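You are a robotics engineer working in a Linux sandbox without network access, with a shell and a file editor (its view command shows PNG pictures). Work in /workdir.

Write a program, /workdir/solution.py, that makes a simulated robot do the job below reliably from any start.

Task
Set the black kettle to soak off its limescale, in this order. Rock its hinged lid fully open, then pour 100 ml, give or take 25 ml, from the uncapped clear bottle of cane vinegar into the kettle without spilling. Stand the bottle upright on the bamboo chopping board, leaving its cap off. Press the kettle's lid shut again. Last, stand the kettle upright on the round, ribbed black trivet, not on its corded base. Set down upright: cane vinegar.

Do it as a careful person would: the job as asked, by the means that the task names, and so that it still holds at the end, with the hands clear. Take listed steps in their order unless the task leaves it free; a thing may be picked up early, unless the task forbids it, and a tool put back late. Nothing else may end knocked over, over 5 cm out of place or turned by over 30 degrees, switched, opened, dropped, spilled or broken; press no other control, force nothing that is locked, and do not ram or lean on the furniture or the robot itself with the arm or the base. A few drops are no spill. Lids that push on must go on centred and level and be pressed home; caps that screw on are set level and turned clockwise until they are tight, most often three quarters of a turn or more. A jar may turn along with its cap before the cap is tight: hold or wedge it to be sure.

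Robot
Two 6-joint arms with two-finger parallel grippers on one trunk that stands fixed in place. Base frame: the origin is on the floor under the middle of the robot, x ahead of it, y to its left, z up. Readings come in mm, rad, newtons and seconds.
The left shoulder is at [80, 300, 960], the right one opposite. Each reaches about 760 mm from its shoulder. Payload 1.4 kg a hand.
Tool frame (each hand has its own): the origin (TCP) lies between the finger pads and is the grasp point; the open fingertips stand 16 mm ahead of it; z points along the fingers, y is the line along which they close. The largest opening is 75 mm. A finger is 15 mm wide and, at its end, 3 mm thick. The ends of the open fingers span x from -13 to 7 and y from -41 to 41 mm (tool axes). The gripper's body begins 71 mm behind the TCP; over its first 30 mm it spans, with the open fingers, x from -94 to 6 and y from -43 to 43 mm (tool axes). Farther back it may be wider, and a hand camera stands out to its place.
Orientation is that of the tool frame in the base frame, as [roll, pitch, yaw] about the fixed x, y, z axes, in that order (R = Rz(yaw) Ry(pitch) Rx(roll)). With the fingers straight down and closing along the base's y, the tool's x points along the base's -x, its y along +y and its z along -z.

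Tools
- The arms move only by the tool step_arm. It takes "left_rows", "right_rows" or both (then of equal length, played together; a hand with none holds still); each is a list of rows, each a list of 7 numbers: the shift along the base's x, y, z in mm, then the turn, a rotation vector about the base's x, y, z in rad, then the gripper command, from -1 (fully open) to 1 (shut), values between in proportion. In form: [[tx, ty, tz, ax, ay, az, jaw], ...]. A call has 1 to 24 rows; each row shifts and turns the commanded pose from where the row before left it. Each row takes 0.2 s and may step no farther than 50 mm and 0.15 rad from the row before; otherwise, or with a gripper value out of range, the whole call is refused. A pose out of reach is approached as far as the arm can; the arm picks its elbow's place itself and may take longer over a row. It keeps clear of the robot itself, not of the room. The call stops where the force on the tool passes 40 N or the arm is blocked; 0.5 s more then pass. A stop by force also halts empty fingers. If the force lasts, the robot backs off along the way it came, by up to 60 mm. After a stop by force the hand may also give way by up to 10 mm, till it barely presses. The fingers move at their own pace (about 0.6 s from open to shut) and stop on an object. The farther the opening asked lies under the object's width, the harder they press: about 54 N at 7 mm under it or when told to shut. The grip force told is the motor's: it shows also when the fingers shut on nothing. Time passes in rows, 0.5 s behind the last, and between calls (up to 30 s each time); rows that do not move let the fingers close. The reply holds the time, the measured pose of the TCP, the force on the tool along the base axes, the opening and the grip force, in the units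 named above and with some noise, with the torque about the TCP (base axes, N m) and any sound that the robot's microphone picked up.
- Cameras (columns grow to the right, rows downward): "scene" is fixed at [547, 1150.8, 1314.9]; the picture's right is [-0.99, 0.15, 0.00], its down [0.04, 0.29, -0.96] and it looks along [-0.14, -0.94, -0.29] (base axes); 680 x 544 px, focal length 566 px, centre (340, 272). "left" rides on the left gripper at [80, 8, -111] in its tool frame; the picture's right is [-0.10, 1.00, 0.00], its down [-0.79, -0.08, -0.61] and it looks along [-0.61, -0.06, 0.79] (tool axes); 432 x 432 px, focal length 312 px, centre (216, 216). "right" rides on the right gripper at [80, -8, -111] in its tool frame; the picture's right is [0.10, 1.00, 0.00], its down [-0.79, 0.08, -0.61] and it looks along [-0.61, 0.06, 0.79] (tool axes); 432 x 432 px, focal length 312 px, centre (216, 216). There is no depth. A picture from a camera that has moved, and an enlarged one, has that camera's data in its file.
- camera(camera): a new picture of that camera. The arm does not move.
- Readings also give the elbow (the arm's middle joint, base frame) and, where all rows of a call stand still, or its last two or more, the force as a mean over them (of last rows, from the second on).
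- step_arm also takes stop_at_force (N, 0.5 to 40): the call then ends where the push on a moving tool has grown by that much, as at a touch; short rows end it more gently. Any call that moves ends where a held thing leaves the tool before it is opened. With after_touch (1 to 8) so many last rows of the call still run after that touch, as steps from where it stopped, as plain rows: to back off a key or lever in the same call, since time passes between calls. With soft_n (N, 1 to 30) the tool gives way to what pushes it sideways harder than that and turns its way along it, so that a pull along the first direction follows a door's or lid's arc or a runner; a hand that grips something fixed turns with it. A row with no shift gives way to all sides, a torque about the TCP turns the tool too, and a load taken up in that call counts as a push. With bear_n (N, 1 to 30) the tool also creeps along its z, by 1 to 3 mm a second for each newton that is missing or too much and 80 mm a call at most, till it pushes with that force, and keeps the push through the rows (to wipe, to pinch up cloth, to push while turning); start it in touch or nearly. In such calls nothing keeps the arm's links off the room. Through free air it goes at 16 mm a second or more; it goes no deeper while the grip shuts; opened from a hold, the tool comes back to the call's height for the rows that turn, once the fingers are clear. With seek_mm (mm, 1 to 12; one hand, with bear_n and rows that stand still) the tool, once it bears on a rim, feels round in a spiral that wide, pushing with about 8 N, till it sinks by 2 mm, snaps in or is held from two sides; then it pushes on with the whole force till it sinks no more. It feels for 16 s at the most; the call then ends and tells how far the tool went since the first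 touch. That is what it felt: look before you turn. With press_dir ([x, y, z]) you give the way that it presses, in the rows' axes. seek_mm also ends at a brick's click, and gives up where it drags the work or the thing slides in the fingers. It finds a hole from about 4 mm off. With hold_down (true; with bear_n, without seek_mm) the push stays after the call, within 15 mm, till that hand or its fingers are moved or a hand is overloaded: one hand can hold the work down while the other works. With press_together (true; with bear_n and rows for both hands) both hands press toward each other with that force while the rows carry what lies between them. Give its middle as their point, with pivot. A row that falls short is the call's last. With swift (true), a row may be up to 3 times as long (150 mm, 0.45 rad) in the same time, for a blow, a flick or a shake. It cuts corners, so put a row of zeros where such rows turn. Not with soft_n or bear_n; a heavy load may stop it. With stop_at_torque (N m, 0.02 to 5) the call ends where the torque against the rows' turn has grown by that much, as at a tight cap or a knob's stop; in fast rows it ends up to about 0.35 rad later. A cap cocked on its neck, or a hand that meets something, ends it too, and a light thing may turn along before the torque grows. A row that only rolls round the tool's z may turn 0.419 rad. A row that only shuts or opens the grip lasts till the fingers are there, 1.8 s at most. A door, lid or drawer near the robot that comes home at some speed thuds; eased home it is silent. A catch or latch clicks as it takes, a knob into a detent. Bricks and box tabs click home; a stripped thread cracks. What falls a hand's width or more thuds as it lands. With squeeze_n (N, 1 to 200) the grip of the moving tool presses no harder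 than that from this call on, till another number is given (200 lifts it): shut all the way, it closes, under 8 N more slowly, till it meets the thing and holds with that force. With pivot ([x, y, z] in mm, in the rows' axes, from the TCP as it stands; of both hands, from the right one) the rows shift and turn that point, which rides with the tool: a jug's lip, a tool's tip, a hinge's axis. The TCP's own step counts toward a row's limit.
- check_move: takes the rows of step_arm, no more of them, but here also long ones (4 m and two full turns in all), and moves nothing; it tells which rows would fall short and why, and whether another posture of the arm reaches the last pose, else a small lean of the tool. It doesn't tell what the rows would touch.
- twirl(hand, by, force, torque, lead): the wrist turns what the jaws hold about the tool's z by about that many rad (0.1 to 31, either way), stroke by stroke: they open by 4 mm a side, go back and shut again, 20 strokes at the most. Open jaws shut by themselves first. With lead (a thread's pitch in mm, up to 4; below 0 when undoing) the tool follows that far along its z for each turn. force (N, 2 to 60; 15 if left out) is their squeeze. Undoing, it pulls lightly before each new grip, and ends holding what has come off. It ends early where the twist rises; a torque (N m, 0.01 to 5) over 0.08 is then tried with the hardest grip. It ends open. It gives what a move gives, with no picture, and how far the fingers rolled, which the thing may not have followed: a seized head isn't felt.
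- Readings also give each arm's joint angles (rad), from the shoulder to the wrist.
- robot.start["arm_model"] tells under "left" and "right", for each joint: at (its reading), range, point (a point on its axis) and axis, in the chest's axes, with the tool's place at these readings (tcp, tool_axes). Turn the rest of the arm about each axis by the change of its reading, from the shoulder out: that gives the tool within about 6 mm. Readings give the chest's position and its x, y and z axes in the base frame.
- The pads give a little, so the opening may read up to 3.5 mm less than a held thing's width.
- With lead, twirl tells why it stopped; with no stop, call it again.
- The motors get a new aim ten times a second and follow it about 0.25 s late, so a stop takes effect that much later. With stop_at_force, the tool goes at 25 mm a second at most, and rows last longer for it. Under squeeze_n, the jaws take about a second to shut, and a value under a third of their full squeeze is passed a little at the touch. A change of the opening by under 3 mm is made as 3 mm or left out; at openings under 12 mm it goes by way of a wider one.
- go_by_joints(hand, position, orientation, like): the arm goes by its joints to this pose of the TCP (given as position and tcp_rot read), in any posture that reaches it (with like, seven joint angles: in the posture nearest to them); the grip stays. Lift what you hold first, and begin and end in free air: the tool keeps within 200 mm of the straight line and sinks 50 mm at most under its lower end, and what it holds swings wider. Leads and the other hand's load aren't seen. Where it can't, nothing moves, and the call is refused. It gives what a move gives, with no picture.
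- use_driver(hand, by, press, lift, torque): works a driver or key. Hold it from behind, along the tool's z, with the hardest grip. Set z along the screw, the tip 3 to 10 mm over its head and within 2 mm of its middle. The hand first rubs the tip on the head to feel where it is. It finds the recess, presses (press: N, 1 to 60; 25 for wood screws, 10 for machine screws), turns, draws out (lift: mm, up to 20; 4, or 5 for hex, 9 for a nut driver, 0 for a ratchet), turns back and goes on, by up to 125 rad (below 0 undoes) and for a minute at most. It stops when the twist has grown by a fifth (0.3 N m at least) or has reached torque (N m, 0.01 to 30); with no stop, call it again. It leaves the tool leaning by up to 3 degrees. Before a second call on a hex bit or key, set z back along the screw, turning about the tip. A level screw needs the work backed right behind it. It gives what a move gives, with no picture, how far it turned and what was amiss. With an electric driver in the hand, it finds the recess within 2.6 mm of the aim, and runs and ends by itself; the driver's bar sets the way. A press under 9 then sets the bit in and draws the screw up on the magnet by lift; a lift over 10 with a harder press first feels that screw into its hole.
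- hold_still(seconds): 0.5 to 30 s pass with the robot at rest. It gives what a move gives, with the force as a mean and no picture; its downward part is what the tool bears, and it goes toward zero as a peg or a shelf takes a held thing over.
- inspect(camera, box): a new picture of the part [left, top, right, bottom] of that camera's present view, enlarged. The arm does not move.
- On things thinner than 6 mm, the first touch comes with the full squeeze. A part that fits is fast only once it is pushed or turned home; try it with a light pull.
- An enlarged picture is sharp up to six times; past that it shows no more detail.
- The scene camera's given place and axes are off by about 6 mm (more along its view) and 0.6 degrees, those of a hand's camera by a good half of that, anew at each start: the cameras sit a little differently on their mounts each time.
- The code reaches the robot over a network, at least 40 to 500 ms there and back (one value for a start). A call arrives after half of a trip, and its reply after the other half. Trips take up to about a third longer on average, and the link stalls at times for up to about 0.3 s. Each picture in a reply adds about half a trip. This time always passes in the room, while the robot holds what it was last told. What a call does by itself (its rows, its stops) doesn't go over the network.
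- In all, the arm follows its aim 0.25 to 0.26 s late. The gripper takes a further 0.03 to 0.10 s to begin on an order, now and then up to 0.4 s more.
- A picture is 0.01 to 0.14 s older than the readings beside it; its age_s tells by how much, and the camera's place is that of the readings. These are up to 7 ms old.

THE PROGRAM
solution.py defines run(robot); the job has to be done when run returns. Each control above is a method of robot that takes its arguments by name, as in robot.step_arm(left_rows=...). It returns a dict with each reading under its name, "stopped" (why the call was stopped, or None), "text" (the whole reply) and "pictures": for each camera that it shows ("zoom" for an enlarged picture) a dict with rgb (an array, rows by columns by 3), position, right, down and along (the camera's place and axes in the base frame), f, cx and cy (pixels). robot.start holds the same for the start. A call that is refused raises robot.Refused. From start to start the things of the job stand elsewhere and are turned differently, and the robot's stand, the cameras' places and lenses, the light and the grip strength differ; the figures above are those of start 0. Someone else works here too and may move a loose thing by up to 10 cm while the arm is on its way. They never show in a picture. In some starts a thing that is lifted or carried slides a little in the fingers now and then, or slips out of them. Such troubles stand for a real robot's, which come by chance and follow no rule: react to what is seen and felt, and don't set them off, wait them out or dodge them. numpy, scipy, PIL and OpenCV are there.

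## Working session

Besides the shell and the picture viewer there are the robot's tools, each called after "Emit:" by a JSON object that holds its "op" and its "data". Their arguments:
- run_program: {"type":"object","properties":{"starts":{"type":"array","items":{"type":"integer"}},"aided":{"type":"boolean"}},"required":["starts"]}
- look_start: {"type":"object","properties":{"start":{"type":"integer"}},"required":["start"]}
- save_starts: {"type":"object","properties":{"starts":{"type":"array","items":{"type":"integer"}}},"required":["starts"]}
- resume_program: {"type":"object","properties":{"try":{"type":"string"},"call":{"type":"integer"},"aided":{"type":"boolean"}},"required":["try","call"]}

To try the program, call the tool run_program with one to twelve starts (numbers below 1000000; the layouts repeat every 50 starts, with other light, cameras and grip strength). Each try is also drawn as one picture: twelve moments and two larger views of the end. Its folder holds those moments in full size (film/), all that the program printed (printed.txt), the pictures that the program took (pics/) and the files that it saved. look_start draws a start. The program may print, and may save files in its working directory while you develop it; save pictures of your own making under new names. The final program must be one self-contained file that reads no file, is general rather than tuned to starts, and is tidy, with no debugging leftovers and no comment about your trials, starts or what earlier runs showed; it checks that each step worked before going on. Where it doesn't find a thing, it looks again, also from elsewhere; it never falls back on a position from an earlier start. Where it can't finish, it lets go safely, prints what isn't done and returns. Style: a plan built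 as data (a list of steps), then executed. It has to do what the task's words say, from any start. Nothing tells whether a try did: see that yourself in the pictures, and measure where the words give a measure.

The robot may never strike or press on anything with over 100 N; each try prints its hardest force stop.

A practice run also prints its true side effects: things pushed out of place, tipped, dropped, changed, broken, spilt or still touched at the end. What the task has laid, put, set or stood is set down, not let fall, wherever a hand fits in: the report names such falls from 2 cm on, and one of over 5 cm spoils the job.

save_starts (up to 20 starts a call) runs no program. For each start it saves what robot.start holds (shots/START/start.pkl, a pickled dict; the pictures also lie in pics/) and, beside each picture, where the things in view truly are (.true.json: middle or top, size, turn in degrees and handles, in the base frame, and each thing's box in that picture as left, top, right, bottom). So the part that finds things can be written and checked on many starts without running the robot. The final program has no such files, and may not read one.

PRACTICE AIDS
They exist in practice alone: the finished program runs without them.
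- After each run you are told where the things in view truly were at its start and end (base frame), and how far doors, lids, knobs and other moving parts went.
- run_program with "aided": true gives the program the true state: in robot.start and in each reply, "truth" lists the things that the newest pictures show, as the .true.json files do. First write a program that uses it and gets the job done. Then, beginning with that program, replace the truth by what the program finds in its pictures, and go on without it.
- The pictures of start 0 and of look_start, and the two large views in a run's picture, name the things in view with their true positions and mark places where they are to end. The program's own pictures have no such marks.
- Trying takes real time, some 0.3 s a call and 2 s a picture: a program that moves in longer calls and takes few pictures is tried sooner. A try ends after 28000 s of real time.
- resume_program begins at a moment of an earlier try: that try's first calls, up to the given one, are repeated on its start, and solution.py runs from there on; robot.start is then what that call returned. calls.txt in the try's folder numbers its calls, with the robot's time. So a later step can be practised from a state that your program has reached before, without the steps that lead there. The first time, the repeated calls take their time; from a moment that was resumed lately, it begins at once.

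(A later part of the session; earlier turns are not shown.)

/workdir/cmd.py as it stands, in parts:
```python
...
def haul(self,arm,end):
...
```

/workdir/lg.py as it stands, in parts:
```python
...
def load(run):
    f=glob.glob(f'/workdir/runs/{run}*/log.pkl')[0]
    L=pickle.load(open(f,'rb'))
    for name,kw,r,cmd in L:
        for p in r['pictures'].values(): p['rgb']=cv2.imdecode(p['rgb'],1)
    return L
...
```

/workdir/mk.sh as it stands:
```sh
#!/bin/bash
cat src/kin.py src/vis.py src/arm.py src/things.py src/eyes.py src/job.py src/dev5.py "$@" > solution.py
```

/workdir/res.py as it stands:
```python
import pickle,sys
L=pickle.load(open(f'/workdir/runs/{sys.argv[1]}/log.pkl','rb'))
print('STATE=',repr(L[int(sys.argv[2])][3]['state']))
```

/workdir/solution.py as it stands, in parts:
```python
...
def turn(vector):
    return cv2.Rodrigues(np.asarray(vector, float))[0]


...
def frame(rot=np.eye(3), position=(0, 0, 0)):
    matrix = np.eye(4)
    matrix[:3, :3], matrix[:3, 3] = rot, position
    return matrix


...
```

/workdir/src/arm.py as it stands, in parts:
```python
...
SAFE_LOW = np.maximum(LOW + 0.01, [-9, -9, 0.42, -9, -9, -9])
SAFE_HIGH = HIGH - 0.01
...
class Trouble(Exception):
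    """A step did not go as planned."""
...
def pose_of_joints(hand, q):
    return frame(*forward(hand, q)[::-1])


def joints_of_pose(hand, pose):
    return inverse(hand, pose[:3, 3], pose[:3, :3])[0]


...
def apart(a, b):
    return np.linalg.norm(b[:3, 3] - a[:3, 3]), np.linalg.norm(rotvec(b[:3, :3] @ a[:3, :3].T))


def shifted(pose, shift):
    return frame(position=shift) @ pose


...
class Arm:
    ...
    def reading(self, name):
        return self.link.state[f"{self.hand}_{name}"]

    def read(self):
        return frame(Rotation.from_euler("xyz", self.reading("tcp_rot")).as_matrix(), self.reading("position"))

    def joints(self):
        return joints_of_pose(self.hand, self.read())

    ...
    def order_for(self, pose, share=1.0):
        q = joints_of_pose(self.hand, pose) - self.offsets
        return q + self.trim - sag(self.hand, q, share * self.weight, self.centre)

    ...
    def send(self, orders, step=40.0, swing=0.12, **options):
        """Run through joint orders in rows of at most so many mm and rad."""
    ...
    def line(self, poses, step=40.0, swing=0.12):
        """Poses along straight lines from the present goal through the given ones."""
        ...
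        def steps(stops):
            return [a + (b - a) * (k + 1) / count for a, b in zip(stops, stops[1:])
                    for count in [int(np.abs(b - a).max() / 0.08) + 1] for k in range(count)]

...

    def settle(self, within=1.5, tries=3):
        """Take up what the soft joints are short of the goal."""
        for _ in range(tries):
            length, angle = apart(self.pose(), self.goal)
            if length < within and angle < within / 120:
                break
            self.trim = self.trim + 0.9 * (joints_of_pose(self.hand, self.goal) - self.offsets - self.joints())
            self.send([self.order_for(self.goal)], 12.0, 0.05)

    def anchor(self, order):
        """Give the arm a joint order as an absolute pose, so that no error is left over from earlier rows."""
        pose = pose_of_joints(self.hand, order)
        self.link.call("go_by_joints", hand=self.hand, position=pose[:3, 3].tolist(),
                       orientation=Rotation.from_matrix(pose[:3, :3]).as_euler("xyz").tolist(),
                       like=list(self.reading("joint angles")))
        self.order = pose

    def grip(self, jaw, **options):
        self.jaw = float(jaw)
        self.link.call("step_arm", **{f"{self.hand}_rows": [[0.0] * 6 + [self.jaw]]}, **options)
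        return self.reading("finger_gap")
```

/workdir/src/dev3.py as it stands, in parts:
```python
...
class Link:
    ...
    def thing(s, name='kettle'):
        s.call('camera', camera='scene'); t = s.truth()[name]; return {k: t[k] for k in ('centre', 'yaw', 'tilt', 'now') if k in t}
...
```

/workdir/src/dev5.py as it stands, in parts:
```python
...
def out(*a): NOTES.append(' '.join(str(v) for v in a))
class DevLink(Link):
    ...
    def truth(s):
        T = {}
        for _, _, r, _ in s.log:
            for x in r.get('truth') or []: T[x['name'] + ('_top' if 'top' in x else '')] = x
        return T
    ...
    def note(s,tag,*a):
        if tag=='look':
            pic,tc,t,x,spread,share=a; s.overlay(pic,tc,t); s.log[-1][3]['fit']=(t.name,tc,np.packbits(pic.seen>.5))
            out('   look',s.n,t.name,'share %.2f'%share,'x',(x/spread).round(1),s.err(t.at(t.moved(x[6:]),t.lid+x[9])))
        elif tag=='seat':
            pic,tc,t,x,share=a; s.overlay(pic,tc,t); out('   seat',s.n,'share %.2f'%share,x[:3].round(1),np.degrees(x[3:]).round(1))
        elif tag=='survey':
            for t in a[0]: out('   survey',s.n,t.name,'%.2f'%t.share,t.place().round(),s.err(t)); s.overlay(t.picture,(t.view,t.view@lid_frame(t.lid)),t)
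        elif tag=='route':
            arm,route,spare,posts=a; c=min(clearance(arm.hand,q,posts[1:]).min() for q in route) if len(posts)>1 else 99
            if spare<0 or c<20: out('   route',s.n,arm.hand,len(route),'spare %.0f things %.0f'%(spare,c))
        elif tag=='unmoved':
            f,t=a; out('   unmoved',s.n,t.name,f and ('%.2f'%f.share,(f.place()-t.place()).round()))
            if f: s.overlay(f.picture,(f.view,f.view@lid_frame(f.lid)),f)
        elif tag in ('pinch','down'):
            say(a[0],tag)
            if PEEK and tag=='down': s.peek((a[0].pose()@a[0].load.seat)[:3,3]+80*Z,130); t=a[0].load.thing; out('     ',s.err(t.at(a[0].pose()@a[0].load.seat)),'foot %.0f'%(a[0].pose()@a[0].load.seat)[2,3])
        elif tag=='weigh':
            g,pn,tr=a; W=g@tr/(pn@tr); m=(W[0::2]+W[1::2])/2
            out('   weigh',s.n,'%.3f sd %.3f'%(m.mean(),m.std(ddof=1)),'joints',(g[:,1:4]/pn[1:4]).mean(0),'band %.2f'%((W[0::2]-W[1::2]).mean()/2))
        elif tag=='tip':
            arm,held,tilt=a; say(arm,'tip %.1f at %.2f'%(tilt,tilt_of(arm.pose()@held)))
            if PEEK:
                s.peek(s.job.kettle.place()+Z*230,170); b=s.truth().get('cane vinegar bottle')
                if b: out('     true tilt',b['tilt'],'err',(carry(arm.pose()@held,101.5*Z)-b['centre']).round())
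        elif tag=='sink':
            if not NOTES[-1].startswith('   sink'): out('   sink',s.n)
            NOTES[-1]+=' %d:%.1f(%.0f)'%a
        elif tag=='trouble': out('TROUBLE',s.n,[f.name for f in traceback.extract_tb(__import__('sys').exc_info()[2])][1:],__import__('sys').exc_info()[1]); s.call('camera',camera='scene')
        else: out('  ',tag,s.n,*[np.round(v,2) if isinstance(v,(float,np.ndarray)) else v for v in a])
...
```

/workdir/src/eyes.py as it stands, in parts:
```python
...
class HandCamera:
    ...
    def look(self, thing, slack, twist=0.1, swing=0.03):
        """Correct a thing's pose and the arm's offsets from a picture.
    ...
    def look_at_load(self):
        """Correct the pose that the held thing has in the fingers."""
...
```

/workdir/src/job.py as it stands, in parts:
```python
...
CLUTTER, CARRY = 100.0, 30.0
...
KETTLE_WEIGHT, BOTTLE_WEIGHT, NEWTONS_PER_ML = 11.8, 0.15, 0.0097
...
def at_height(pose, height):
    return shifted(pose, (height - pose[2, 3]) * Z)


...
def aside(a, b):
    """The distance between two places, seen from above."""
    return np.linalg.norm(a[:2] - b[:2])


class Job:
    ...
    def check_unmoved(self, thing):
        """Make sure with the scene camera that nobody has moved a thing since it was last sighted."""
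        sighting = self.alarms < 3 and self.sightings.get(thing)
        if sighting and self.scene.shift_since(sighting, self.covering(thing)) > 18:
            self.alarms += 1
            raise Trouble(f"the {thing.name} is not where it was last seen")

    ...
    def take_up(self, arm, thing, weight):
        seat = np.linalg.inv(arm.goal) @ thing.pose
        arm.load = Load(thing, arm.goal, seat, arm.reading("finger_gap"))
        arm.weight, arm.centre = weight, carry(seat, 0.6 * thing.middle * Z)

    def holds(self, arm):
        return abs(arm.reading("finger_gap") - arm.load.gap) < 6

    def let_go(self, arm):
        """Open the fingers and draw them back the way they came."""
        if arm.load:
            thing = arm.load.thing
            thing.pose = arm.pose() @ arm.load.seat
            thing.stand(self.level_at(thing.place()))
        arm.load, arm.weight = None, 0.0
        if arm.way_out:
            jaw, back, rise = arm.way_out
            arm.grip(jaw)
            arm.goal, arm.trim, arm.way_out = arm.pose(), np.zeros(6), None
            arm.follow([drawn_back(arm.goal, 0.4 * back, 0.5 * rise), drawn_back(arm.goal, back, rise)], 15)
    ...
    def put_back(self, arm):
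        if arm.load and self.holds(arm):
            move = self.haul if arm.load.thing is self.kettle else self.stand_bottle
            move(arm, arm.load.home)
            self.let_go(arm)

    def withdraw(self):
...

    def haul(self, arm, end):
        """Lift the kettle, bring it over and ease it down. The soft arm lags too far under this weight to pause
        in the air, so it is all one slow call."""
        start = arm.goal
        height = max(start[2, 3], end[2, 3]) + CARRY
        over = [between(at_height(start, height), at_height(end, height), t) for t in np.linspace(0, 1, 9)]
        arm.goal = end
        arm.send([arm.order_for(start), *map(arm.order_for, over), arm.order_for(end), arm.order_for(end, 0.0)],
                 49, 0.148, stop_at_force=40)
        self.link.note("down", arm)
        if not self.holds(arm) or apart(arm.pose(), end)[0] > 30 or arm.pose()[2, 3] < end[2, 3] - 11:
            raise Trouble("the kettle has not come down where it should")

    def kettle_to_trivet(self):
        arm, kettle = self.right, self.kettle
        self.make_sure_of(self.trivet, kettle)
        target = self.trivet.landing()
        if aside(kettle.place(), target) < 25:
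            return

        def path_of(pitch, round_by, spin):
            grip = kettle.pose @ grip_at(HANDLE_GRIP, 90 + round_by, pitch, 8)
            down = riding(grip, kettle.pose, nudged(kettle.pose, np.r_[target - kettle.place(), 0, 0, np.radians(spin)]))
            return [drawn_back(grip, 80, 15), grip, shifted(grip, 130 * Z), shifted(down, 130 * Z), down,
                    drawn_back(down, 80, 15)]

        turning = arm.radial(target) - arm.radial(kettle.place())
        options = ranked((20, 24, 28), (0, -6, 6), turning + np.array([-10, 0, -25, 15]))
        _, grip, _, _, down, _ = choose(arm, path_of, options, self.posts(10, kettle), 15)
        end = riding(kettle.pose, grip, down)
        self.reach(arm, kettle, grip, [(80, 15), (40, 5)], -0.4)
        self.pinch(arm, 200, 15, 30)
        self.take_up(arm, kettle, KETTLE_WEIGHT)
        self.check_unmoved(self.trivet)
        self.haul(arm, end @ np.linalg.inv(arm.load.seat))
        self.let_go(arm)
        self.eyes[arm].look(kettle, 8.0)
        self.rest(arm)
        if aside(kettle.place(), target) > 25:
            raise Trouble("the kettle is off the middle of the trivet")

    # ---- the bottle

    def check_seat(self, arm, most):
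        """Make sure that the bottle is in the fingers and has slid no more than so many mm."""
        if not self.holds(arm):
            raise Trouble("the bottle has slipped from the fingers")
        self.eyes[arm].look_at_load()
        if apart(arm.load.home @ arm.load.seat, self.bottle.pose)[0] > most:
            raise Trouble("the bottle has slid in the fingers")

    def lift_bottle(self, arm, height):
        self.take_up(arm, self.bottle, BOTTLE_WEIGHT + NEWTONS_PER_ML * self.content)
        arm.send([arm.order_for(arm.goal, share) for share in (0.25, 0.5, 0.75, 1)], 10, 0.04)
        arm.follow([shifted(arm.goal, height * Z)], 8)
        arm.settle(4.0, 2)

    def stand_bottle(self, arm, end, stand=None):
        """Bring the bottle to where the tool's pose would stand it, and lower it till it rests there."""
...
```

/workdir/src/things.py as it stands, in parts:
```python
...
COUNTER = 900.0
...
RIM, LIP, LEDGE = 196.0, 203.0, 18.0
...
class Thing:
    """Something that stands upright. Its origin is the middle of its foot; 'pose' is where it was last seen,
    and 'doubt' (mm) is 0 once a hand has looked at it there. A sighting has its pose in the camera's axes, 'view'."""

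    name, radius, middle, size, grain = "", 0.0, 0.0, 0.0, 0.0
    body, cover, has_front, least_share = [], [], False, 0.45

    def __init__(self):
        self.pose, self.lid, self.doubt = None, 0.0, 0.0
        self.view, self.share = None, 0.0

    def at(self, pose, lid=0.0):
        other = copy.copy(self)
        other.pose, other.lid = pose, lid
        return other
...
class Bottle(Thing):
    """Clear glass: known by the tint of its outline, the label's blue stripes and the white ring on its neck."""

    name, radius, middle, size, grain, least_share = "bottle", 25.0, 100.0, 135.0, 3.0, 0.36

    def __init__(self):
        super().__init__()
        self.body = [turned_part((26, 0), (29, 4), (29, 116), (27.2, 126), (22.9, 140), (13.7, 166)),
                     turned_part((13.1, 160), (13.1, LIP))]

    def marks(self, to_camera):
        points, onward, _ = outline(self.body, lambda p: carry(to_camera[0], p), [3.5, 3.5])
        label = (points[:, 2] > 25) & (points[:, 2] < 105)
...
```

```bash
cd /workdir && cp -r src src_bak_2000 && python3 - <<'E'
import re
p='src/job.py'; s=open(p).read()
def rep(a,b):
    global s
    assert s.count(a)==1,(s.count(a),a)
    s=s.replace(a,b)
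rep('''    def holds(self, arm):
        return abs(arm.reading("finger_gap") - arm.load.gap) < 6
''','''    def holds(self, arm):
        return abs(arm.reading("finger_gap") - arm.load.gap) < arm.load.thing.taper

    def check_held(self, arm):
        if not self.holds(arm):
            raise Trouble(f"the {arm.load.thing.name} has slipped from its grip")

    def check_seat(self, arm, most):
        """Make sure that the load is in the fingers and has slid no more than so many mm."""
        self.check_held(arm)
        self.eyes[arm].look_at_load()
        if apart(arm.load.home @ arm.load.seat, arm.load.thing.pose)[0] > most:
            raise Trouble(f"the {arm.load.thing.name} has slid in the fingers")
''')
rep('''        if arm.load and self.holds(arm):
            move = self.haul if arm.load.thing is self.kettle else self.stand_bottle
            move(arm, arm.load.home)
            self.let_go(arm)
''','''        """Stand a load where it came from. A kettle that has slipped is only lowered where it is."""
        if arm.load and arm.load.thing is self.bottle and self.holds(arm):
            self.stand_bottle(arm, arm.load.home)
        elif arm.load and arm.load.thing is self.kettle and arm.reading("finger_gap") > 8:
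            if self.holds(arm) and aside(arm.goal[:3, 3], arm.load.home[:3, 3]) > 10:
                self.haul(arm, arm.load.home)
            self.lower_kettle(arm, at_height(arm.goal, arm.load.home[2, 3]))
        self.let_go(arm)
''')
a=s.index('    def haul(self, arm, end):'); b=s.index('    def kettle_to_trivet(self):')
s=s[:a]+'''    def haul(self, arm, end):
        """Lift the kettle and bring it over where the tool's pose would stand it, in short steps.
        The soft arm lags so far under this weight that it can stop in the air only when it goes by its joints."""
        height = end[2, 3] + COUNTER + LEDGE + CARRY - (end @ arm.load.seat)[2, 3]
        for pose in arm.line([at_height(arm.goal, height)], 13) + arm.line([at_height(end, height)], 25):
            arm.goal = pose
            arm.anchor(arm.order_for(pose))
            self.link.note("hauled", arm)
            self.check_held(arm)

    def lower_kettle(self, arm, end):
        arm.goal = end
        arm.send([arm.order_for(end), arm.order_for(end, 0.0)], 49, 0.148, stop_at_force=40)
        self.link.note("down", arm)

'''.replace('''        for pose in arm.line([at_height(arm.goal, height)], 13) + arm.line([at_height(end, height)], 25):
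''','''        for pose in arm.line([at_height(arm.goal, height), at_height(end, height)], 16):
''')+s[b:]
rep('''        self.take_up(arm, kettle, KETTLE_WEIGHT)
        self.check_unmoved(self.trivet)
        self.haul(arm, end @ np.linalg.inv(arm.load.seat))
        self.let_go(arm)
        self.eyes[arm].look(kettle, 8.0)
''','''        self.check_unmoved(self.trivet)
        self.take_up(arm, kettle, KETTLE_WEIGHT)
        for share in (0.3, 0.6, 0.9):
            arm.anchor(arm.order_for(arm.goal, share))
        self.haul(arm, arm.goal)
        self.check_seat(arm, 22)
        down = end @ np.linalg.inv(arm.load.seat)
        self.haul(arm, down)
        self.lower_kettle(arm, down)
        sunk = down[2, 3] - arm.pose()[2, 3]
        self.let_go(arm)
        if sunk > 11:
            self.trivet.pose = None
            raise Trouble("the trivet is not under the kettle")
        self.eyes[arm].look(kettle, 8.0)
''')
a=s.index('''    def check_seat(self, arm, most):
        """Make sure that the bottle'''); b=s.index('    def lift_bottle')
s=s[:a]+s[b:]
open(p,'w').write(s)

p='src/arm.py'; s=open(p).read()
rep('''        pose = pose_of_joints(self.hand, order)
''','''        pose = pose_of_joints(self.hand, np.clip(order, SAFE_LOW, SAFE_HIGH))
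''')
open(p,'w').write(s)
p='src/things.py'; s=open(p).read()
rep('''    body, cover, has_front, least_share = [], [], False, 0.45
''','''    body, cover, has_front, least_share, taper = [], [], False, 0.45, 3.0
''')
rep('''    name, radius, middle, size, grain, least_share = "bottle", 25.0, 100.0, 135.0, 3.0, 0.36
''','''    name, radius, middle, size, grain, least_share, taper = "bottle", 25.0, 100.0, 135.0, 3.0, 0.36, 6.0
''')
open(p,'w').write(s)
p='src/dev5.py'; s=open(p).read()
rep('''        elif tag=='weigh':''','''        elif tag=='hauled':
            T=s.truth().get('kettle'); e=a[0].pose(); out('   hauled',s.n,e[:3,3].round(),(e-a[0].goal)[:3,3].round(),a[0].reading('finger_gap'),T and (T['centre'],T['tilt']))
        elif tag=='weigh':''')
open(p,'w').write(s)
E
python3 res.py 036_start3 176 > cmd.py; echo "STEPS=(9,11)" >> cmd.py; ./mk.sh cmd.py; python3 -c "import solution"; grep -n "withdraw" -A7 src/job.py | head -12
```

```text
221:    def withdraw(self):
222-        """Put back what is held, let go, and take both hands out of the way."""
223-        for arm in self.eyes:
224-            for action in (self.put_back, self.put_back, self.let_go, self.rest):
225-                with contextlib.suppress(Trouble):
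226-                    action(arm)
227-
228-    # ---- the kettle and its lid
--
586:    """Try a step until its checks pass. After any trouble the hands withdraw and everything is looked at anew."""
587-    for attempt in range(TRIES):
588-        try:
```

Emit:
{"op": "resume_program", "data": {"try": "036_start3", "call": 176, "aided": true}}

```text
start 3: the program ran to its end; ended at 355 s after 49 calls; force stops 0; side effects: none; picture: runs/040_start3/film.png
truly, at the start (base frame, mm): kettle lid middle [490.0, -139.0, 1099.0], turned to -0.0 degrees (shut 0.0, open 82.0); cane vinegar bottle middle [615.0, 121.0, 1001.0], turned 74.0 degrees; kettle middle [518.0, -139.0, 998.0], turned 2.0 degrees; trivet top [446.0, 89.0, 918.0], turned 87.0 degrees; bottle cap middle [500.0, 240.0, 909.0], turned -90.0 degrees; mug middle [480.0, -410.0, 947.0], turned -150.0 degrees; trivet middle [446.0, 89.0, 909.0], turned 87.0 degrees; spotted baking dish middle [500.0, 550.0, 939.0], turned -105.0 degrees; browned chicken drumstick middle [530.0, 514.0, 947.0], turned -90.0 degrees; bamboo chopping board middle [565.0, 519.0, 914.0], turned -92.0 degrees; browned chicken thigh middle [484.0, 590.0, 946.0], turned -90.0 degrees; crockery cupboard door middle [405.0, 337.0, 510.0], turned to 0.0 degrees (shut 0.0, open 94.0); kettle base middle [749.0, -337.0, 911.0], turned 180.0 degrees
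truly, at the end (base frame, mm): kettle lid middle [450.0, 92.0, 1117.0], turned to -0.0 degrees (shut 0.0, open 82.0); cane vinegar bottle middle [654.0, 377.0, 1019.0], turned 100.0 degrees; kettle middle [464.0, 68.0, 1016.0], turned -58.0 degrees; mug middle [480.0, -410.0, 947.0], turned -150.0 degrees
truly, parts that move: kettle lid turns from 0 (shut) to 82 (open) degrees: -0 at the start, -0 to -0 on the way, -0 at the end; crockery cupboard door turns from 0 (shut) to 94 (open) degrees: 0 at the start, 0 to 0 on the way, 0 at the end; kettle switch turns from 0 (shut) to 14 (open) degrees: 0 at the start, 0 to 0 on the way, 0 at the end
```

```bash
cd /workdir && cut -c1-170 runs/040_start3/notes.txt | grep -v "^  slow"; cat runs/040_start3/printed.txt | cut -c1-200
```

```text
   look 2 trivet share 0.98 x [ 0.5  0.3  0.2  0.2 -1.1 -0.5 -0.5 -0.2  0.   0. ] err [-13.   8.] tilt 0
   look 5 kettle share 0.96 x [-0.2  0.1 -0.7 -0.4  0.4  1.4 -0.8 -0.1 -0.4  0. ] err [-8.  8.] tilt 0 yaw 1 lid -0/-0.0
   look 10 kettle share 0.99 x [-0.1  0.2  0.   0.1  0.1  0.5 -0.   0.2 -0.1  0. ] err [-8.  9.] tilt 0 yaw 1 lid -0/-0.0
   pinch 15 t 306.8 p [ 522. -231.  998.] off [ 1.  -1.7 -1.4] [-1.6 -0.3  0.2] lag 10 gap 22.1 ofs [-0.5 -0.5  0.4  1.   2.5  1.1]
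   unmoved 16 trivet ('0.83', array([0., 0., 0.]))
   hauled 20 [ 531. -225. 1028.] [10.  5. 13.] 22.1 ([506.0, -142.0, 1031.0], 6)
   hauled 21 [ 530. -225. 1045.] [ 9.  5. 13.] 22.1 ([505.0, -142.0, 1047.0], 6)
   hauled 22 [ 531. -225. 1060.] [ 9.  5. 13.] 22.1 ([505.0, -142.0, 1062.0], 6)
   hauled 23 [ 530. -224. 1060.] [ 9.  5. 13.] 22.1 ([505.0, -142.0, 1062.0], 6)
   seat 24 share 0.87 [-3.3  0.4  1. ] [-0.2  1.6  0.4]
   hauled 25 [ 530. -224. 1060.] [ 9.  5. 16.] 22.1 ([505.0, -142.0, 1063.0], 6)
   hauled 26 [ 528. -208. 1060.] [ 7.  6. 16.] 22.1 ([500.0, -126.0, 1063.0], 6)
   hauled 27 [ 526. -193. 1061.] [ 5.  5. 16.] 22.1 ([496.0, -111.0, 1063.0], 6)
   hauled 28 [ 524. -176. 1065.] [ 3.  6. 20.] 22.1 ([493.0, -96.0, 1067.0], 6)
   hauled 29 [ 523. -160. 1067.] [ 3.  7. 23.] 22.1 ([491.0, -81.0, 1070.0], 7)
   hauled 30 [ 524. -144. 1071.] [ 4.  7. 26.] 21.9 ([488.0, -65.0, 1070.0], 6)
   hauled 31 [ 522. -129. 1068.] [ 3.  7. 23.] 21.8 ([485.0, -50.0, 1066.0], 5)
   hauled 32 [ 522. -113. 1072.] [ 4.  7. 28.] 21.8 ([484.0, -35.0, 1071.0], 6)
   hauled 33 [ 520.  -98. 1067.] [ 2.  6. 23.] 21.8 ([481.0, -21.0, 1065.0], 6)
   hauled 34 [ 520.  -82. 1070.] [ 3.  7. 26.] 21.8 ([480.0, -5.0, 1068.0], 6)
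   hauled 35 [ 519.  -66. 1070.] [ 2.  7. 26.] 21.8 ([478.0, 10.0, 1068.0], 6)
   hauled 36 [ 521.  -52. 1072.] [ 4.  6. 27.] 21.8 ([478.0, 24.0, 1070.0], 7)
   hauled 37 [ 519.  -35. 1072.] [ 3.  7. 28.] 21.8 ([475.0, 40.0, 1070.0], 7)
   hauled 38 [ 519.  -20. 1074.] [ 3.  7. 29.] 21.8 ([474.0, 55.0, 1072.0], 7)
   hauled 39 [ 518.   -4. 1073.] [ 3.  7. 29.] 21.4 ([471.0, 70.0, 1068.0], 6)
   down 40 t 336.5 p [ 514.   -9. 1023.] off [-1.2  2.   9. ] [-0.3 -1.5  1. ] lag 5 gap 21.4 ofs [-0.5 -0.5  0.4  1.   2.5  1.1]
      err [-1.  6.] tilt 3 yaw 1 lid 0/-0.0 foot 925
   look 44 kettle share 1.00 x [-0.2  0.4  0.   0.  -0.5 -0.  -1.2  0.   0.8  0. ] err [-8.  6.] tilt 0 yaw 2 lid -0/-0.0
MARK 45 t 346.5 kettle_to_trivet
   look 47 kettle share 0.65 x [ 0.7  0.1  0.2 -0.  -1.3 -0.9  0.2 -0.1  0.1  0.2] err [-5.  5.] tilt 0 yaw 3 lid 0/-0.0
MARK 49 t 354.3 check_result
```

```bash
cd /workdir && python3 - <<'E'
p='src/job.py'; s=open(p).read()
def rep(a,b):
    global s
    assert s.count(a)==1,(s.count(a),a)
    s=s.replace(a,b)
rep('''            self.check_held(arm)

    def lower_kettle(self, arm, end):
        arm.goal = end
        arm.send([arm.order_for(end), arm.order_for(end, 0.0)], 49, 0.148, stop_at_force=40)
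''','''            self.check_held(arm)
            arm.retrim(0.5)

    def lower_kettle(self, arm, end):
        """Ease the kettle down till the arm bears none of its weight and leans on the handle lightly."""
        arm.goal, arm.trim = end, np.zeros(6)
        arm.send([arm.order_for(shifted(end, -20 * Z), 0.0)], 49, 0.148, stop_at_force=40)
''')
open(p,'w').write(s)
p='src/arm.py'; s=open(p).read()
rep('''    def settle(self, within=1.5, tries=3):
        """Take up what the soft joints are short of the goal."""
''','''    def retrim(self, share):
        """Take up a share of what the soft joints are short of the goal."""
        self.trim = self.trim + share * (joints_of_pose(self.hand, self.goal) - self.offsets - self.joints())

    def settle(self, within=1.5, tries=3):
''')
rep('''            self.trim = self.trim + 0.9 * (joints_of_pose(self.hand, self.goal) - self.offsets - self.joints())
''','''            self.retrim(0.9)
''')
open(p,'w').write(s)
E
./mk.sh cmd.py; python3 -c "import solution"
```

```text
(no output)
```

Emit:
{"op": "resume_program", "data": {"try": "036_start3", "call": 176, "aided": true}}

```text
start 3: the program ran to its end; ended at 355 s after 49 calls; force stops 0; side effects: none; picture: runs/041_start3/film.png
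truly, at the start (base frame, mm): kettle lid middle [490.0, -139.0, 1099.0], turned to -0.0 degrees (shut 0.0, open 82.0); cane vinegar bottle middle [615.0, 121.0, 1001.0], turned 74.0 degrees; kettle middle [518.0, -139.0, 998.0], turned 2.0 degrees; trivet top [446.0, 89.0, 918.0], turned 87.0 degrees; bottle cap middle [500.0, 240.0, 909.0], turned -90.0 degrees; mug middle [480.0, -410.0, 947.0], turned -150.0 degrees; trivet middle [446.0, 89.0, 909.0], turned 87.0 degrees; spotted baking dish middle [500.0, 550.0, 939.0], turned -105.0 degrees; browned chicken drumstick middle [530.0, 514.0, 947.0], turned -90.0 degrees; bamboo chopping board middle [565.0, 519.0, 914.0], turned -92.0 degrees; browned chicken thigh middle [484.0, 590.0, 946.0], turned -90.0 degrees; crockery cupboard door middle [405.0, 337.0, 510.0], turned to 0.0 degrees (shut 0.0, open 94.0); kettle base middle [749.0, -337.0, 911.0], turned 180.0 degrees
truly, at the end (base frame, mm): kettle lid middle [451.0, 86.0, 1117.0], turned to -0.0 degrees (shut 0.0, open 82.0); cane vinegar bottle middle [654.0, 377.0, 1019.0], turned 100.0 degrees; kettle middle [466.0, 62.0, 1016.0], turned -57.0 degrees; mug middle [480.0, -410.0, 947.0], turned -150.0 degrees
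truly, parts that move: kettle lid turns from 0 (shut) to 82 (open) degrees: -0 at the start, -0 to -0 on the way, -0 at the end; crockery cupboard door turns from 0 (shut) to 94 (open) degrees: 0 at the start, 0 to 0 on the way, 0 at the end; kettle switch turns from 0 (shut) to 14 (open) degrees: 0 at the start, 0 to 0 on the way, 0 at the end
```

```bash
cd /workdir && cut -c1-170 runs/041_start3/notes.txt | grep -v "^  slow" | tail -n +4; cat runs/041_start3/printed.txt | cut -c1-200
```

```text
   pinch 15 t 306.1 p [ 521. -231.  998.] off [ 0.2 -1.4 -1.7] [-1.8 -0.1 -0.2] lag 9 gap 22.1 ofs [-0.5 -0.5  0.4  1.1  2.5  1. ]
   unmoved 16 trivet ('0.83', array([0., 0., 0.]))
   hauled 20 [ 530. -224. 1026.] [ 9.  6. 10.] 22.1 ([505.0, -142.0, 1028.0], 5)
   hauled 21 [ 525. -226. 1037.] [3. 3. 5.] 22.1 ([499.0, -143.0, 1039.0], 5)
   hauled 22 [ 524. -226. 1051.] [3. 3. 4.] 22.1 ([498.0, -143.0, 1053.0], 4)
   hauled 23 [ 522. -228. 1050.] [1. 2. 3.] 22.1 ([496.0, -144.0, 1052.0], 4)
   seat 24 share 0.82 [-3.5  0.3  0.9] [-0.1  1.7  0.4]
   hauled 25 [ 523. -228. 1051.] [1. 1. 6.] 22.1 ([496.0, -144.0, 1051.0], 3)
   hauled 26 [ 521. -215. 1050.] [ 0. -1.  6.] 22.1 ([494.0, -133.0, 1051.0], 3)
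   hauled 27 [ 518. -199. 1050.] [-2. -0.  6.] 22.1 ([490.0, -117.0, 1050.0], 3)
   hauled 28 [ 517. -184. 1048.] [-3. -1.  3.] 22.1 ([487.0, -103.0, 1049.0], 3)
   hauled 29 [ 517. -168. 1042.] [-3. -1. -2.] 22.1 ([486.0, -87.0, 1043.0], 3)
   hauled 30 [ 519. -153. 1045.] [-0. -2.  1.] 22.1 ([486.0, -71.0, 1045.0], 3)
   hauled 31 [ 519. -136. 1046.] [ 0. -0.  2.] 22.1 ([486.0, -57.0, 1047.0], 3)
   hauled 32 [ 518. -120. 1044.] [-1.  0. -1.] 22.1 ([483.0, -40.0, 1043.0], 3)
   hauled 33 [ 518. -104. 1048.] [1. 0. 4.] 22.1 ([483.0, -25.0, 1048.0], 3)
   hauled 34 [ 518.  -89. 1043.] [ 0.  0. -1.] 22.1 ([480.0, -11.0, 1043.0], 3)
   hauled 35 [ 518.  -73. 1047.] [1. 0. 3.] 22.1 ([480.0, 4.0, 1047.0], 3)
   hauled 36 [ 518.  -57. 1047.] [1. 1. 2.] 22.1 ([478.0, 20.0, 1046.0], 3)
   hauled 37 [ 517.  -42. 1047.] [ 1. -0.  3.] 22.1 ([476.0, 34.0, 1046.0], 3)
   hauled 38 [ 516.  -27. 1047.] [ 1. -0.  3.] 22.1 ([474.0, 49.0, 1045.0], 3)
   hauled 39 [ 516.  -11. 1044.] [ 0. -0. -0.] 22.1 ([472.0, 64.0, 1042.0], 3)
   down 40 t 335.7 p [ 515.  -11. 1015.] off [ 0.  -0.2  1.2] [-0.4 -2.6  0.6] lag 21 gap 21.9 ofs [-0.5 -0.5  0.4  1.1  2.5  1. ]
      err [ 1. 10.] tilt 2 yaw -2 lid 0/-0.0 foot 916
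  !! 42 out of reach
   look 44 kettle share 0.98 x [-0.2  0.4 -0.1 -0.1 -0.6 -0.2 -1.5 -0.3  0.8  0. ] err [-8.  7.] tilt 0 yaw 0 lid -0/-0.0
MARK 45 t 346.4 kettle_to_trivet
   look 47 kettle share 0.65 x [ 0.7  0.2  0.4  0.  -1.3 -1.  -0.  -0.3  0.4 -0.1] err [-8.  3.] tilt 0 yaw 4 lid -0/-0.0
MARK 49 t 354.2 check_result
```

```bash
cd /workdir && python3 - <<'E'
import pickle,numpy as np
L=pickle.load(open('runs/041_start3/log.pkl','rb'))
for n in (40,42,43,45):
    name,kw,r,_=L[n]; print(n,name,len(kw.get('right_rows',[])),r['right_position'],r['right_finger_gap']); print('   ',[l[:260] for l in r['text'].split('\n') if not l.startswith(('left_','right_','chest','t:'))])
L=pickle.load(open('runs/040_start3/log.pkl','rb'))
for n in (40,42,43,45):
    name,kw,r,_=L[n]; print(n,name,len(kw.get('right_rows',[])),r['right_position'],r['right_finger_gap'])
E
```

```text
40 step_arm 4 [519.7, -11.9, 1018.2] 21.9
    ["right joints allow a turn about the tool's z of: [1.92, -2.094]"]
42 step_arm 1 [520.3, -11.3, 1021.1] 53.0
    ["right hand out of reach, approached as far as the arm can: row 1 (row 1: the arm can't take that pose from this posture; short by 0.0 mm and 0.07 rad)", "right joints allow a turn about the tool's z of: [2.094, -1.92]"]
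43 step_arm 7 [454.0, -49.1, 1038.0] 53.0
    ["right joints allow a turn about the tool's z of: [2.094, -1.92]"]
45 step_arm 23 [257.8, -304.9, 1201.3] 75.0
    ["right joints allow a turn about the tool's z of: [2.443, -2.269]"]
40 step_arm 5 [518.5, -9.5, 1026.1] 21.4
42 step_arm 1 [517.9, -8.6, 1027.2] 52.4
43 step_arm 7 [451.2, -46.5, 1044.9] 52.4
45 step_arm 22 [257.7, -304.3, 1201.6] 75.0
```

```bash
cd /workdir && python3 - <<'E'
import pickle,numpy as np
import solution as S
np.set_printoptions(precision=3,suppress=True)
L=pickle.load(open('runs/041_start3/log.pkl','rb'))
from scipy.spatial.transform import Rotation as R
kw=L[39][1]; P=S.frame(R.from_euler('xyz',kw['orientation']).as_matrix(),kw['position'])
print(S.joints_of_pose('right',P), L[39][2]['right_joint angles'])
for n in (40,42,43,45):
    for row in L[n][1]['right_rows']:
        P=S.frame(S.turn(row[3:6])@P[:3,:3],P[:3,3]+row[:3])
    r=L[n][2]; Q=S.frame(R.from_euler('xyz',r['right_tcp_rot']).as_matrix(),r['right_position'])
    print(n,S.joints_of_pose('right',P),S.joints_of_pose('right',Q),P[:3,3],Q[:3,3])
E
grep -l "out of reach" runs/0[23]*/notes.txt | head
```

```text
[ 0.603  0.186  1.728 -0.372 -0.112  0.115] [0.6, 0.236, 0.0, 1.803, -0.168, 1.707, 0.016]
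40 [ 0.601  0.296  1.931 -0.352 -0.138  0.013] [ 0.604  0.262  1.919 -0.343 -0.141 -0.018] [519.798 -11.608 996.896] [ 519.7  -11.9 1018.2]
42 [ 0.601  0.296  1.931 -0.352 -0.138  0.013] [ 0.605  0.261  1.916 -0.346 -0.133 -0.049] [519.798 -11.608 996.896] [ 520.3  -11.3 1021.1]
43 [ 0.629 -0.053  2.2   -0.315 -0.156 -0.043] [ 0.629 -0.044  2.23  -0.401 -0.148 -0.101] [ 450.585  -50.332 1036.861] [ 454.   -49.1 1038. ]
45 [ 0.01  -0.437  1.304  1.486 -0.038 -0.015] [ 0.028 -0.481  1.367  1.424 -0.047 -0.058] [ 255.563 -304.918 1202.865] [ 257.8 -304.9 1201.3]
runs/030_start51/notes.txt
```

```bash
cd /workdir && grep -B3 -A3 "out of reach" runs/030_start51/notes.txt | cut -c1-200; python3 - <<'E'
import pickle
L=pickle.load(open('/workdir/runs/030_start51/log.pkl','rb'))
for n,(name,kw,r,_) in enumerate(L):
    if 'out of reach' in r.get('text',''): print(n,name,{k:(len(v) if isinstance(v,list) else v) for k,v in kw.items()},[l[:300] for l in r['text'].split('\n') if 'out of reach' in l])
E
```

```text
MARK 61 t 97.5 open_lid
   weigh 74 0.230 sd 0.054 joints [ 0.76  0.02 -0.05] band 1.09
MARK 74 t 125.6 weigh_empty_hand
  !! 75 out of reach
TROUBLE 75 ['bottle_to_trivet', 'carry_bottle', 'rest', 'travel', 'send'] the right arm stopped: out of reach
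   survey 80 kettle 0.76 [ 506. -200.  900.] err [ -8. -11.] tilt 0 yaw 1 lid -1/82.0
   survey 80 bottle 0.74 [663. 120. 900.] err [ -3. -17.] tilt 0
   survey 80 trivet 0.91 [497.   9. 900.] err [ -6. -14.] tilt 0
75 step_arm {'right_rows': 24} ['right hand out of reach, approached as far as the arm can: row 18 (row 18: joint 4 at its end (1 is at the shoulder); short by 18.0 mm and 0.017 rad)']
```

```bash
cd /workdir && python3 res.py 036_start3 176 > cmd.py; cat >> cmd.py <<'E'
STEPS=(9,11)
CNT=[0]
_ch=Job.check_held
def check_held(self,arm):
    CNT[0]+=1
    if CNT[0] in (2,16):
        out('   EMULATED SLIP'); arm.grip(0.1); arm.grip(1); self.link.note('hauled',arm)
    _ch(self,arm)
Job.check_held=check_held
E
./mk.sh cmd.py; python3 -c "import solution"
```

```text
(no output)
```

Emit:
{"op": "resume_program", "data": {"try": "036_start3", "call": 176, "aided": true}}

```text
start 3: the program ran to its end; ended at 663 s after 239 calls; force stops 0; side effects: none; picture: runs/042_start3/film.png
truly, at the start (base frame, mm): kettle lid middle [490.0, -139.0, 1099.0], turned to -0.0 degrees (shut 0.0, open 82.0); cane vinegar bottle middle [615.0, 121.0, 1001.0], turned 74.0 degrees; kettle middle [518.0, -139.0, 998.0], turned 2.0 degrees; trivet top [446.0, 89.0, 918.0], turned 87.0 degrees; bottle cap middle [500.0, 240.0, 909.0], turned -90.0 degrees; mug middle [480.0, -410.0, 947.0], turned -150.0 degrees; trivet middle [446.0, 89.0, 909.0], turned 87.0 degrees; spotted baking dish middle [500.0, 550.0, 939.0], turned -105.0 degrees; browned chicken drumstick middle [530.0, 514.0, 947.0], turned -90.0 degrees; bamboo chopping board middle [565.0, 519.0, 914.0], turned -92.0 degrees; browned chicken thigh middle [484.0, 590.0, 946.0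], turned -90.0 degrees; crockery cupboard door middle [405.0, 337.0, 510.0], turned to 0.0 degrees (shut 0.0, open 94.0); kettle base middle [749.0, -337.0, 911.0], turned 180.0 degrees
truly, at the end (base frame, mm): kettle lid middle [522.0, -32.0, 1110.0], turned to -0.0 degrees (shut 0.0, open 82.0); cane vinegar bottle middle [654.0, 377.0, 1019.0], turned 100.0 degrees; kettle middle [533.0, -18.0, 1007.0], turned -6.0 degrees; trivet top [446.0, 89.0, 918.0], turned 87.0 degrees; mug middle [480.0, -410.0, 947.0], turned -150.0 degrees; kettle switch middle [532.0, -102.0, 914.0], turned to -0.0 degrees (shut 0.0, open 14.0)
truly, parts that move: kettle lid turns from 0 (shut) to 82 (open) degrees: -0 at the start, -0 to -0 on the way, -0 at the end; crockery cupboard door turns from 0 (shut) to 94 (open) degrees: 0 at the start, 0 to 0 on the way, 0 at the end; kettle switch turns from 0 (shut) to 14 (open) degrees: 0 at the start, 0 to 0 on the way, -0 at the end; kitchen scale tare button slides from 0 (shut) to 2 (open) mm: -0 at the start, -0 to -0 on the way, -0 at the end
Trouble with 'stand the kettle on the trivet': the kettle has slipped from its grip
Trouble with 'stand the kettle on the trivet': the kettle has slipped from its grip
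Trouble with 'stand the kettle on the trivet': the kettle is not where it was last seen
Trouble with 'stand the kettle on the trivet': the kettle is not where it was last seen
Trouble with 'stand the kettle on the trivet': the kettle is not where it was last seen
Trouble with 'stand the kettle on the trivet': the kettle is not where it was last seen
Trouble with 'stand the kettle on the trivet': the kettle is not where it was last seen
Trouble with 'stand the kettle on the trivet': the kettle is not where it was last seen
Trouble with 'stand the kettle on the trivet': the kettle is not where it was last seen
Trouble with 'stand the kettle on the trivet': the kettle is not where it was last seen
NOT DONE stand the kettle on the trivet
```

```bash
cd /workdir && cut -c1-170 runs/042_start3/notes.txt | grep -v "^  slow" | tail -n +4; cat runs/042_start3/printed.txt | cut -c1-200
```

```text
   pinch 10 t 301.6 p [ 521. -231.  999.] off [ 0.3 -2.4 -0.6] [-1.9 -0.2  0.3] lag 5 gap 22.1 ofs [-0.5 -0.6  0.5  0.9  2.4  0.8]
   unmoved 11 trivet ('0.81', array([0., 0., 0.]))
   hauled 15 [ 528. -225. 1023.] [7. 4. 8.] 22.1 ([504.0, -143.0, 1024.0], 5)
   hauled 16 [ 524. -226. 1038.] [4. 3. 7.] 22.1 ([500.0, -143.0, 1039.0], 5)
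   EMULATED SLIP
   hauled 18 [ 535. -215. 1127.] [14. 14. 96.] 0.0 ([519.0, -143.0, 998.0], 0)
TROUBLE 18 ['kettle_to_trivet', 'haul', 'check_held', 'check_held'] the kettle has slipped from its grip
   survey 25 kettle 0.90 [ 489. -127.  900.] err [-12.  -5.] tilt 0 yaw -1 lid 0/-0.0
   survey 25 bottle 0.85 [647. 372. 918.] err [-7. -5.] tilt 0
   survey 25 trivet 0.79 [438.  84. 900.] err [-8. -5.] tilt 0
   look 27 trivet share 0.98 x [ 0.3  0.1  0.4  0.3 -0.9 -0.3  0.   0.8  0.   0. ] err [-8.  5.] tilt 0
   front 29 [ 2.69 -0.33  0.68]
   look 30 kettle share 0.69 x [ 0.1 -1.   0.9 -0.6 -0.5 -0.1  0.7  0.9  0.   0. ] err [-4.  6.] tilt 0 yaw 2 lid -0/-0.0
   look 34 kettle share 0.97 x [-0.3  0.6 -0.4  0.3  0.4  1.4 -0.9  0.2 -0.6  0. ] err [-10.   8.] tilt 0 yaw 1 lid -0/-0.0
   look 37 kettle share 0.96 x [ 0.   0.1 -0.1  0.2  0.1  0.3 -0.  -0.1 -0.2  0. ] err [-10.   7.] tilt 0 yaw 1 lid -0/-0.0
   pinch 42 t 344.9 p [ 580. -205.  998.] off [ 2.  -1.4 -1. ] [-1.  -0.7 -0. ] lag 8 gap 22.1 ofs [-0.5 -0.7  0.9  0.8  1.7  2. ]
   unmoved 43 trivet ('0.77', array([-0., -0., -0.]))
   hauled 47 [ 585. -200. 1018.] [6. 4. 2.] 22.1 ([528.0, -138.0, 1019.0], 4)
   hauled 48 [ 582. -201. 1031.] [ 4.  3. -0.] 22.1 ([524.0, -138.0, 1032.0], 4)
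   hauled 49 [ 580. -202. 1047.] [2. 2. 0.] 22.1 ([522.0, -139.0, 1047.0], 3)
   hauled 50 [ 579. -202. 1047.] [ 1.  2. -0.] 22.1 ([521.0, -139.0, 1047.0], 3)
   seat 51 share 0.92 [-2.7  0.4  2.7] [-0.2  3.3  0.6]
   hauled 52 [ 578. -203. 1046.] [0. 1. 1.] 22.1 ([520.0, -140.0, 1046.0], 3)
   hauled 53 [ 576. -188. 1046.] [-1.  1.  1.] 22.1 ([517.0, -128.0, 1045.0], 3)
   hauled 54 [ 576. -174. 1050.] [ 1. -0.  5.] 22.1 ([516.0, -114.0, 1049.0], 2)
   hauled 55 [ 575. -159. 1052.] [ 1. -0.  6.] 22.1 ([514.0, -100.0, 1050.0], 2)
   hauled 56 [ 573. -143. 1052.] [0. 0. 6.] 22.1 ([511.0, -84.0, 1050.0], 2)
   hauled 57 [ 570. -130. 1051.] [-2. -2.  5.] 22.1 ([507.0, -73.0, 1050.0], 2)
   hauled 58 [ 566. -113. 1048.] [-4.  0.  3.] 22.1 ([502.0, -56.0, 1048.0], 2)
   hauled 59 [ 568.  -99. 1047.] [-1. -1.  2.] 22.1 ([503.0, -44.0, 1046.0], 3)
   hauled 60 [ 567.  -82. 1046.] [-1.  0.  1.] 22.1 ([501.0, -28.0, 1045.0], 3)
   EMULATED SLIP
   hauled 62 [ 576.  -72. 1110.] [ 8. 11. 64.] 0.0 ([533.0, -18.0, 1007.0], 14)
TROUBLE 62 ['kettle_to_trivet', 'haul', 'check_held', 'check_held'] the kettle has slipped from its grip
   survey 78 bottle 0.82 [647. 365. 918.] err [ -7. -12.] tilt 0
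   survey 78 trivet 0.63 [436.  74. 900.] err [-10. -15.] tilt 0
   look 80 trivet share 0.81 x [ 0.2 -0.1  0.1  0.2 -0.8 -0.2  0.3  1.1  0.   0. ] err [-6. -1.] tilt 0
   front 82 None
   look 83 kettle share 0.28 x [ 0.3 -0.8 -0.9 -0.6 -0.6 -0.3  1.   0.7  0.9 -0.9] err [ 4. 44.] tilt 14 yaw 81 lid -1/-0.0
TROUBLE 83 ['kettle_to_trivet', 'make_sure_of', 'view', 'look'] the kettle is not where it was last seen
   survey 100 bottle 0.84 [647. 366. 918.] err [ -7. -11.] tilt 0
   survey 100 trivet 0.67 [436.  76. 900.] err [-10. -13.] tilt 0
   look 102 trivet share 0.81 x [-0.  -0.2 -0.1  0.1 -0.2  0.   0.4  1.   0.   0. ] err [-5. -2.] tilt 0
   front 104 None
   look 105 kettle share 0.22 x [ 0.6 -0.5 -0.5 -0.4 -1.5 -0.8 -0.4  1.   0.3 -0. ] err [-17.  33.] tilt 14 yaw 114 lid 1/-0.0
TROUBLE 105 ['kettle_to_trivet', 'make_sure_of', 'view', 'look'] the kettle is not where it was last seen
   survey 122 bottle 0.82 [647. 366. 918.] err [ -7. -11.] tilt 0
   survey 122 trivet 0.65 [436.  75. 900.] err [-10. -14.] tilt 0
   look 124 trivet share 0.84 x [-0.  -0.1 -0.   0.1 -0.2  0.   0.4  1.   0.   0. ] err [-5. -2.] tilt 0
   front 126 None
   look 127 kettle share 0.28 x [ 0.  -2.3 -2.2 -1.9 -0.   0.   1.4  0.8 -0.  -1.9] err [27. 30.] tilt 14 yaw 125 lid -3/-0.0
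TROUBLE 127 ['kettle_to_trivet', 'make_sure_of', 'view', 'look'] the kettle is not where it was last seen
   survey 144 bottle 0.82 [647. 365. 918.] err [ -7. -12.] tilt 0
   survey 144 trivet 0.66 [436.  73. 900.] err [-10. -16.] tilt 0
   look 146 trivet share 0.83 x [-0.2 -0.1 -0.1  0.2  0.   0.2  0.5  1.1  0.   0. ] err [-5. -3.] tilt 0
   front 148 None
   look 149 kettle share 0.29 x [ 0.9 -2.2 -2.1 -1.8 -1.8 -1.2  1.5  0.6  0.3 -1.9] err [29. 23.] tilt 14 yaw 128 lid -3/-0.0
TROUBLE 149 ['kettle_to_trivet', 'make_sure_of', 'view', 'look'] the kettle is not where it was last seen
   survey 166 bottle 0.83 [647. 365. 918.] err [ -7. -12.] tilt 0
   survey 166 trivet 0.64 [436.  74. 900.] err [-10. -15.] tilt 0
   look 168 trivet share 0.83 x [-0.1 -0.1  0.   0.1 -0.1  0.1  0.5  1.   0.   0. ] err [-4. -4.] tilt 0
   front 170 None
   look 171 kettle share 0.24 x [ 0.8 -0.5 -0.5 -0.4 -1.9 -1.1 -0.5  0.8  0.6  0.7] err [-22.  28.] tilt 14 yaw 123 lid 2/-0.0
TROUBLE 171 ['kettle_to_trivet', 'make_sure_of', 'view', 'look'] the kettle is not where it was last seen
   survey 188 bottle 0.81 [647. 366. 918.] err [ -7. -11.] tilt 0
   survey 188 trivet 0.64 [436.  75. 900.] err [-10. -14.] tilt 0
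   look 190 trivet share 0.86 x [-0.  -0.1 -0.   0.1 -0.1  0.   0.5  0.8 -0.   0. ] err [-4. -4.] tilt 0
   front 192 None
   look 193 kettle share 0.23 x [ 0.7 -0.6 -0.8 -0.5 -1.8 -1.  -0.5  0.8  0.4  0.9] err [-20.  30.] tilt 14 yaw 125 lid 2/-0.0
TROUBLE 193 ['kettle_to_trivet', 'make_sure_of', 'view', 'look'] the kettle is not where it was last seen
   survey 210 bottle 0.84 [647. 365. 918.] err [ -7. -12.] tilt 0
   survey 210 trivet 0.64 [436.  74. 900.] err [-10. -15.] tilt 0
   look 212 trivet share 0.84 x [-0.  -0.1 -0.   0.1 -0.1  0.   0.5  0.8 -0.   0. ] err [-4. -5.] tilt 0
   front 214 None
   look 215 kettle share 0.23 x [ 0.6 -0.4 -0.3 -0.4 -1.5 -0.8 -0.4  0.8  0.3 -0.4] err [-19.  29.] tilt 14 yaw 113 lid 0/-0.0
TROUBLE 215 ['kettle_to_trivet', 'make_sure_of', 'view', 'look'] the kettle is not where it was last seen
   survey 232 bottle 0.83 [647. 365. 918.] err [ -7. -12.] tilt 0
   survey 232 trivet 0.67 [436.  74. 900.] err [-10. -15.] tilt 0
   look 234 trivet share 0.84 x [-0.  -0.1  0.1  0.2 -0.1  0.   0.5  0.8  0.   0. ] err [-4. -5.] tilt 0
   front 236 None
   look 237 kettle share 0.23 x [ 0.6  0.1 -0.   0.1 -1.1 -0.8  0.3 -0.2  0.1 -1. ] err [0. 3.] tilt 14 yaw 119 lid -1/-0.0
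TROUBLE 237 ['kettle_to_trivet', 'make_sure_of', 'view', 'look'] the kettle is not where it was last seen
Trouble with 'stand the kettle on the trivet': the kettle has slipped from its grip
Trouble with 'stand the kettle on the trivet': the kettle has slipped from its grip
Trouble with 'stand the kettle on the trivet': the kettle is not where it was last seen
Trouble with 'stand the kettle on the trivet': the kettle is not where it was last seen
Trouble with 'stand the kettle on the trivet': the kettle is not where it was last seen
Trouble with 'stand the kettle on the trivet': the kettle is not where it was last seen
Trouble with 'stand the kettle on the trivet': the kettle is not where it was last seen
Trouble with 'stand the kettle on the trivet': the kettle is not where it was last seen
Trouble with 'stand the kettle on the trivet': the kettle is not where it was last seen
Trouble with 'stand the kettle on the trivet': the kettle is not where it was last seen
NOT DONE stand the kettle on the trivet
```

```bash
cd /workdir && ./mk.sh && python3 -c "import solution"
```

```text
(no output)
```

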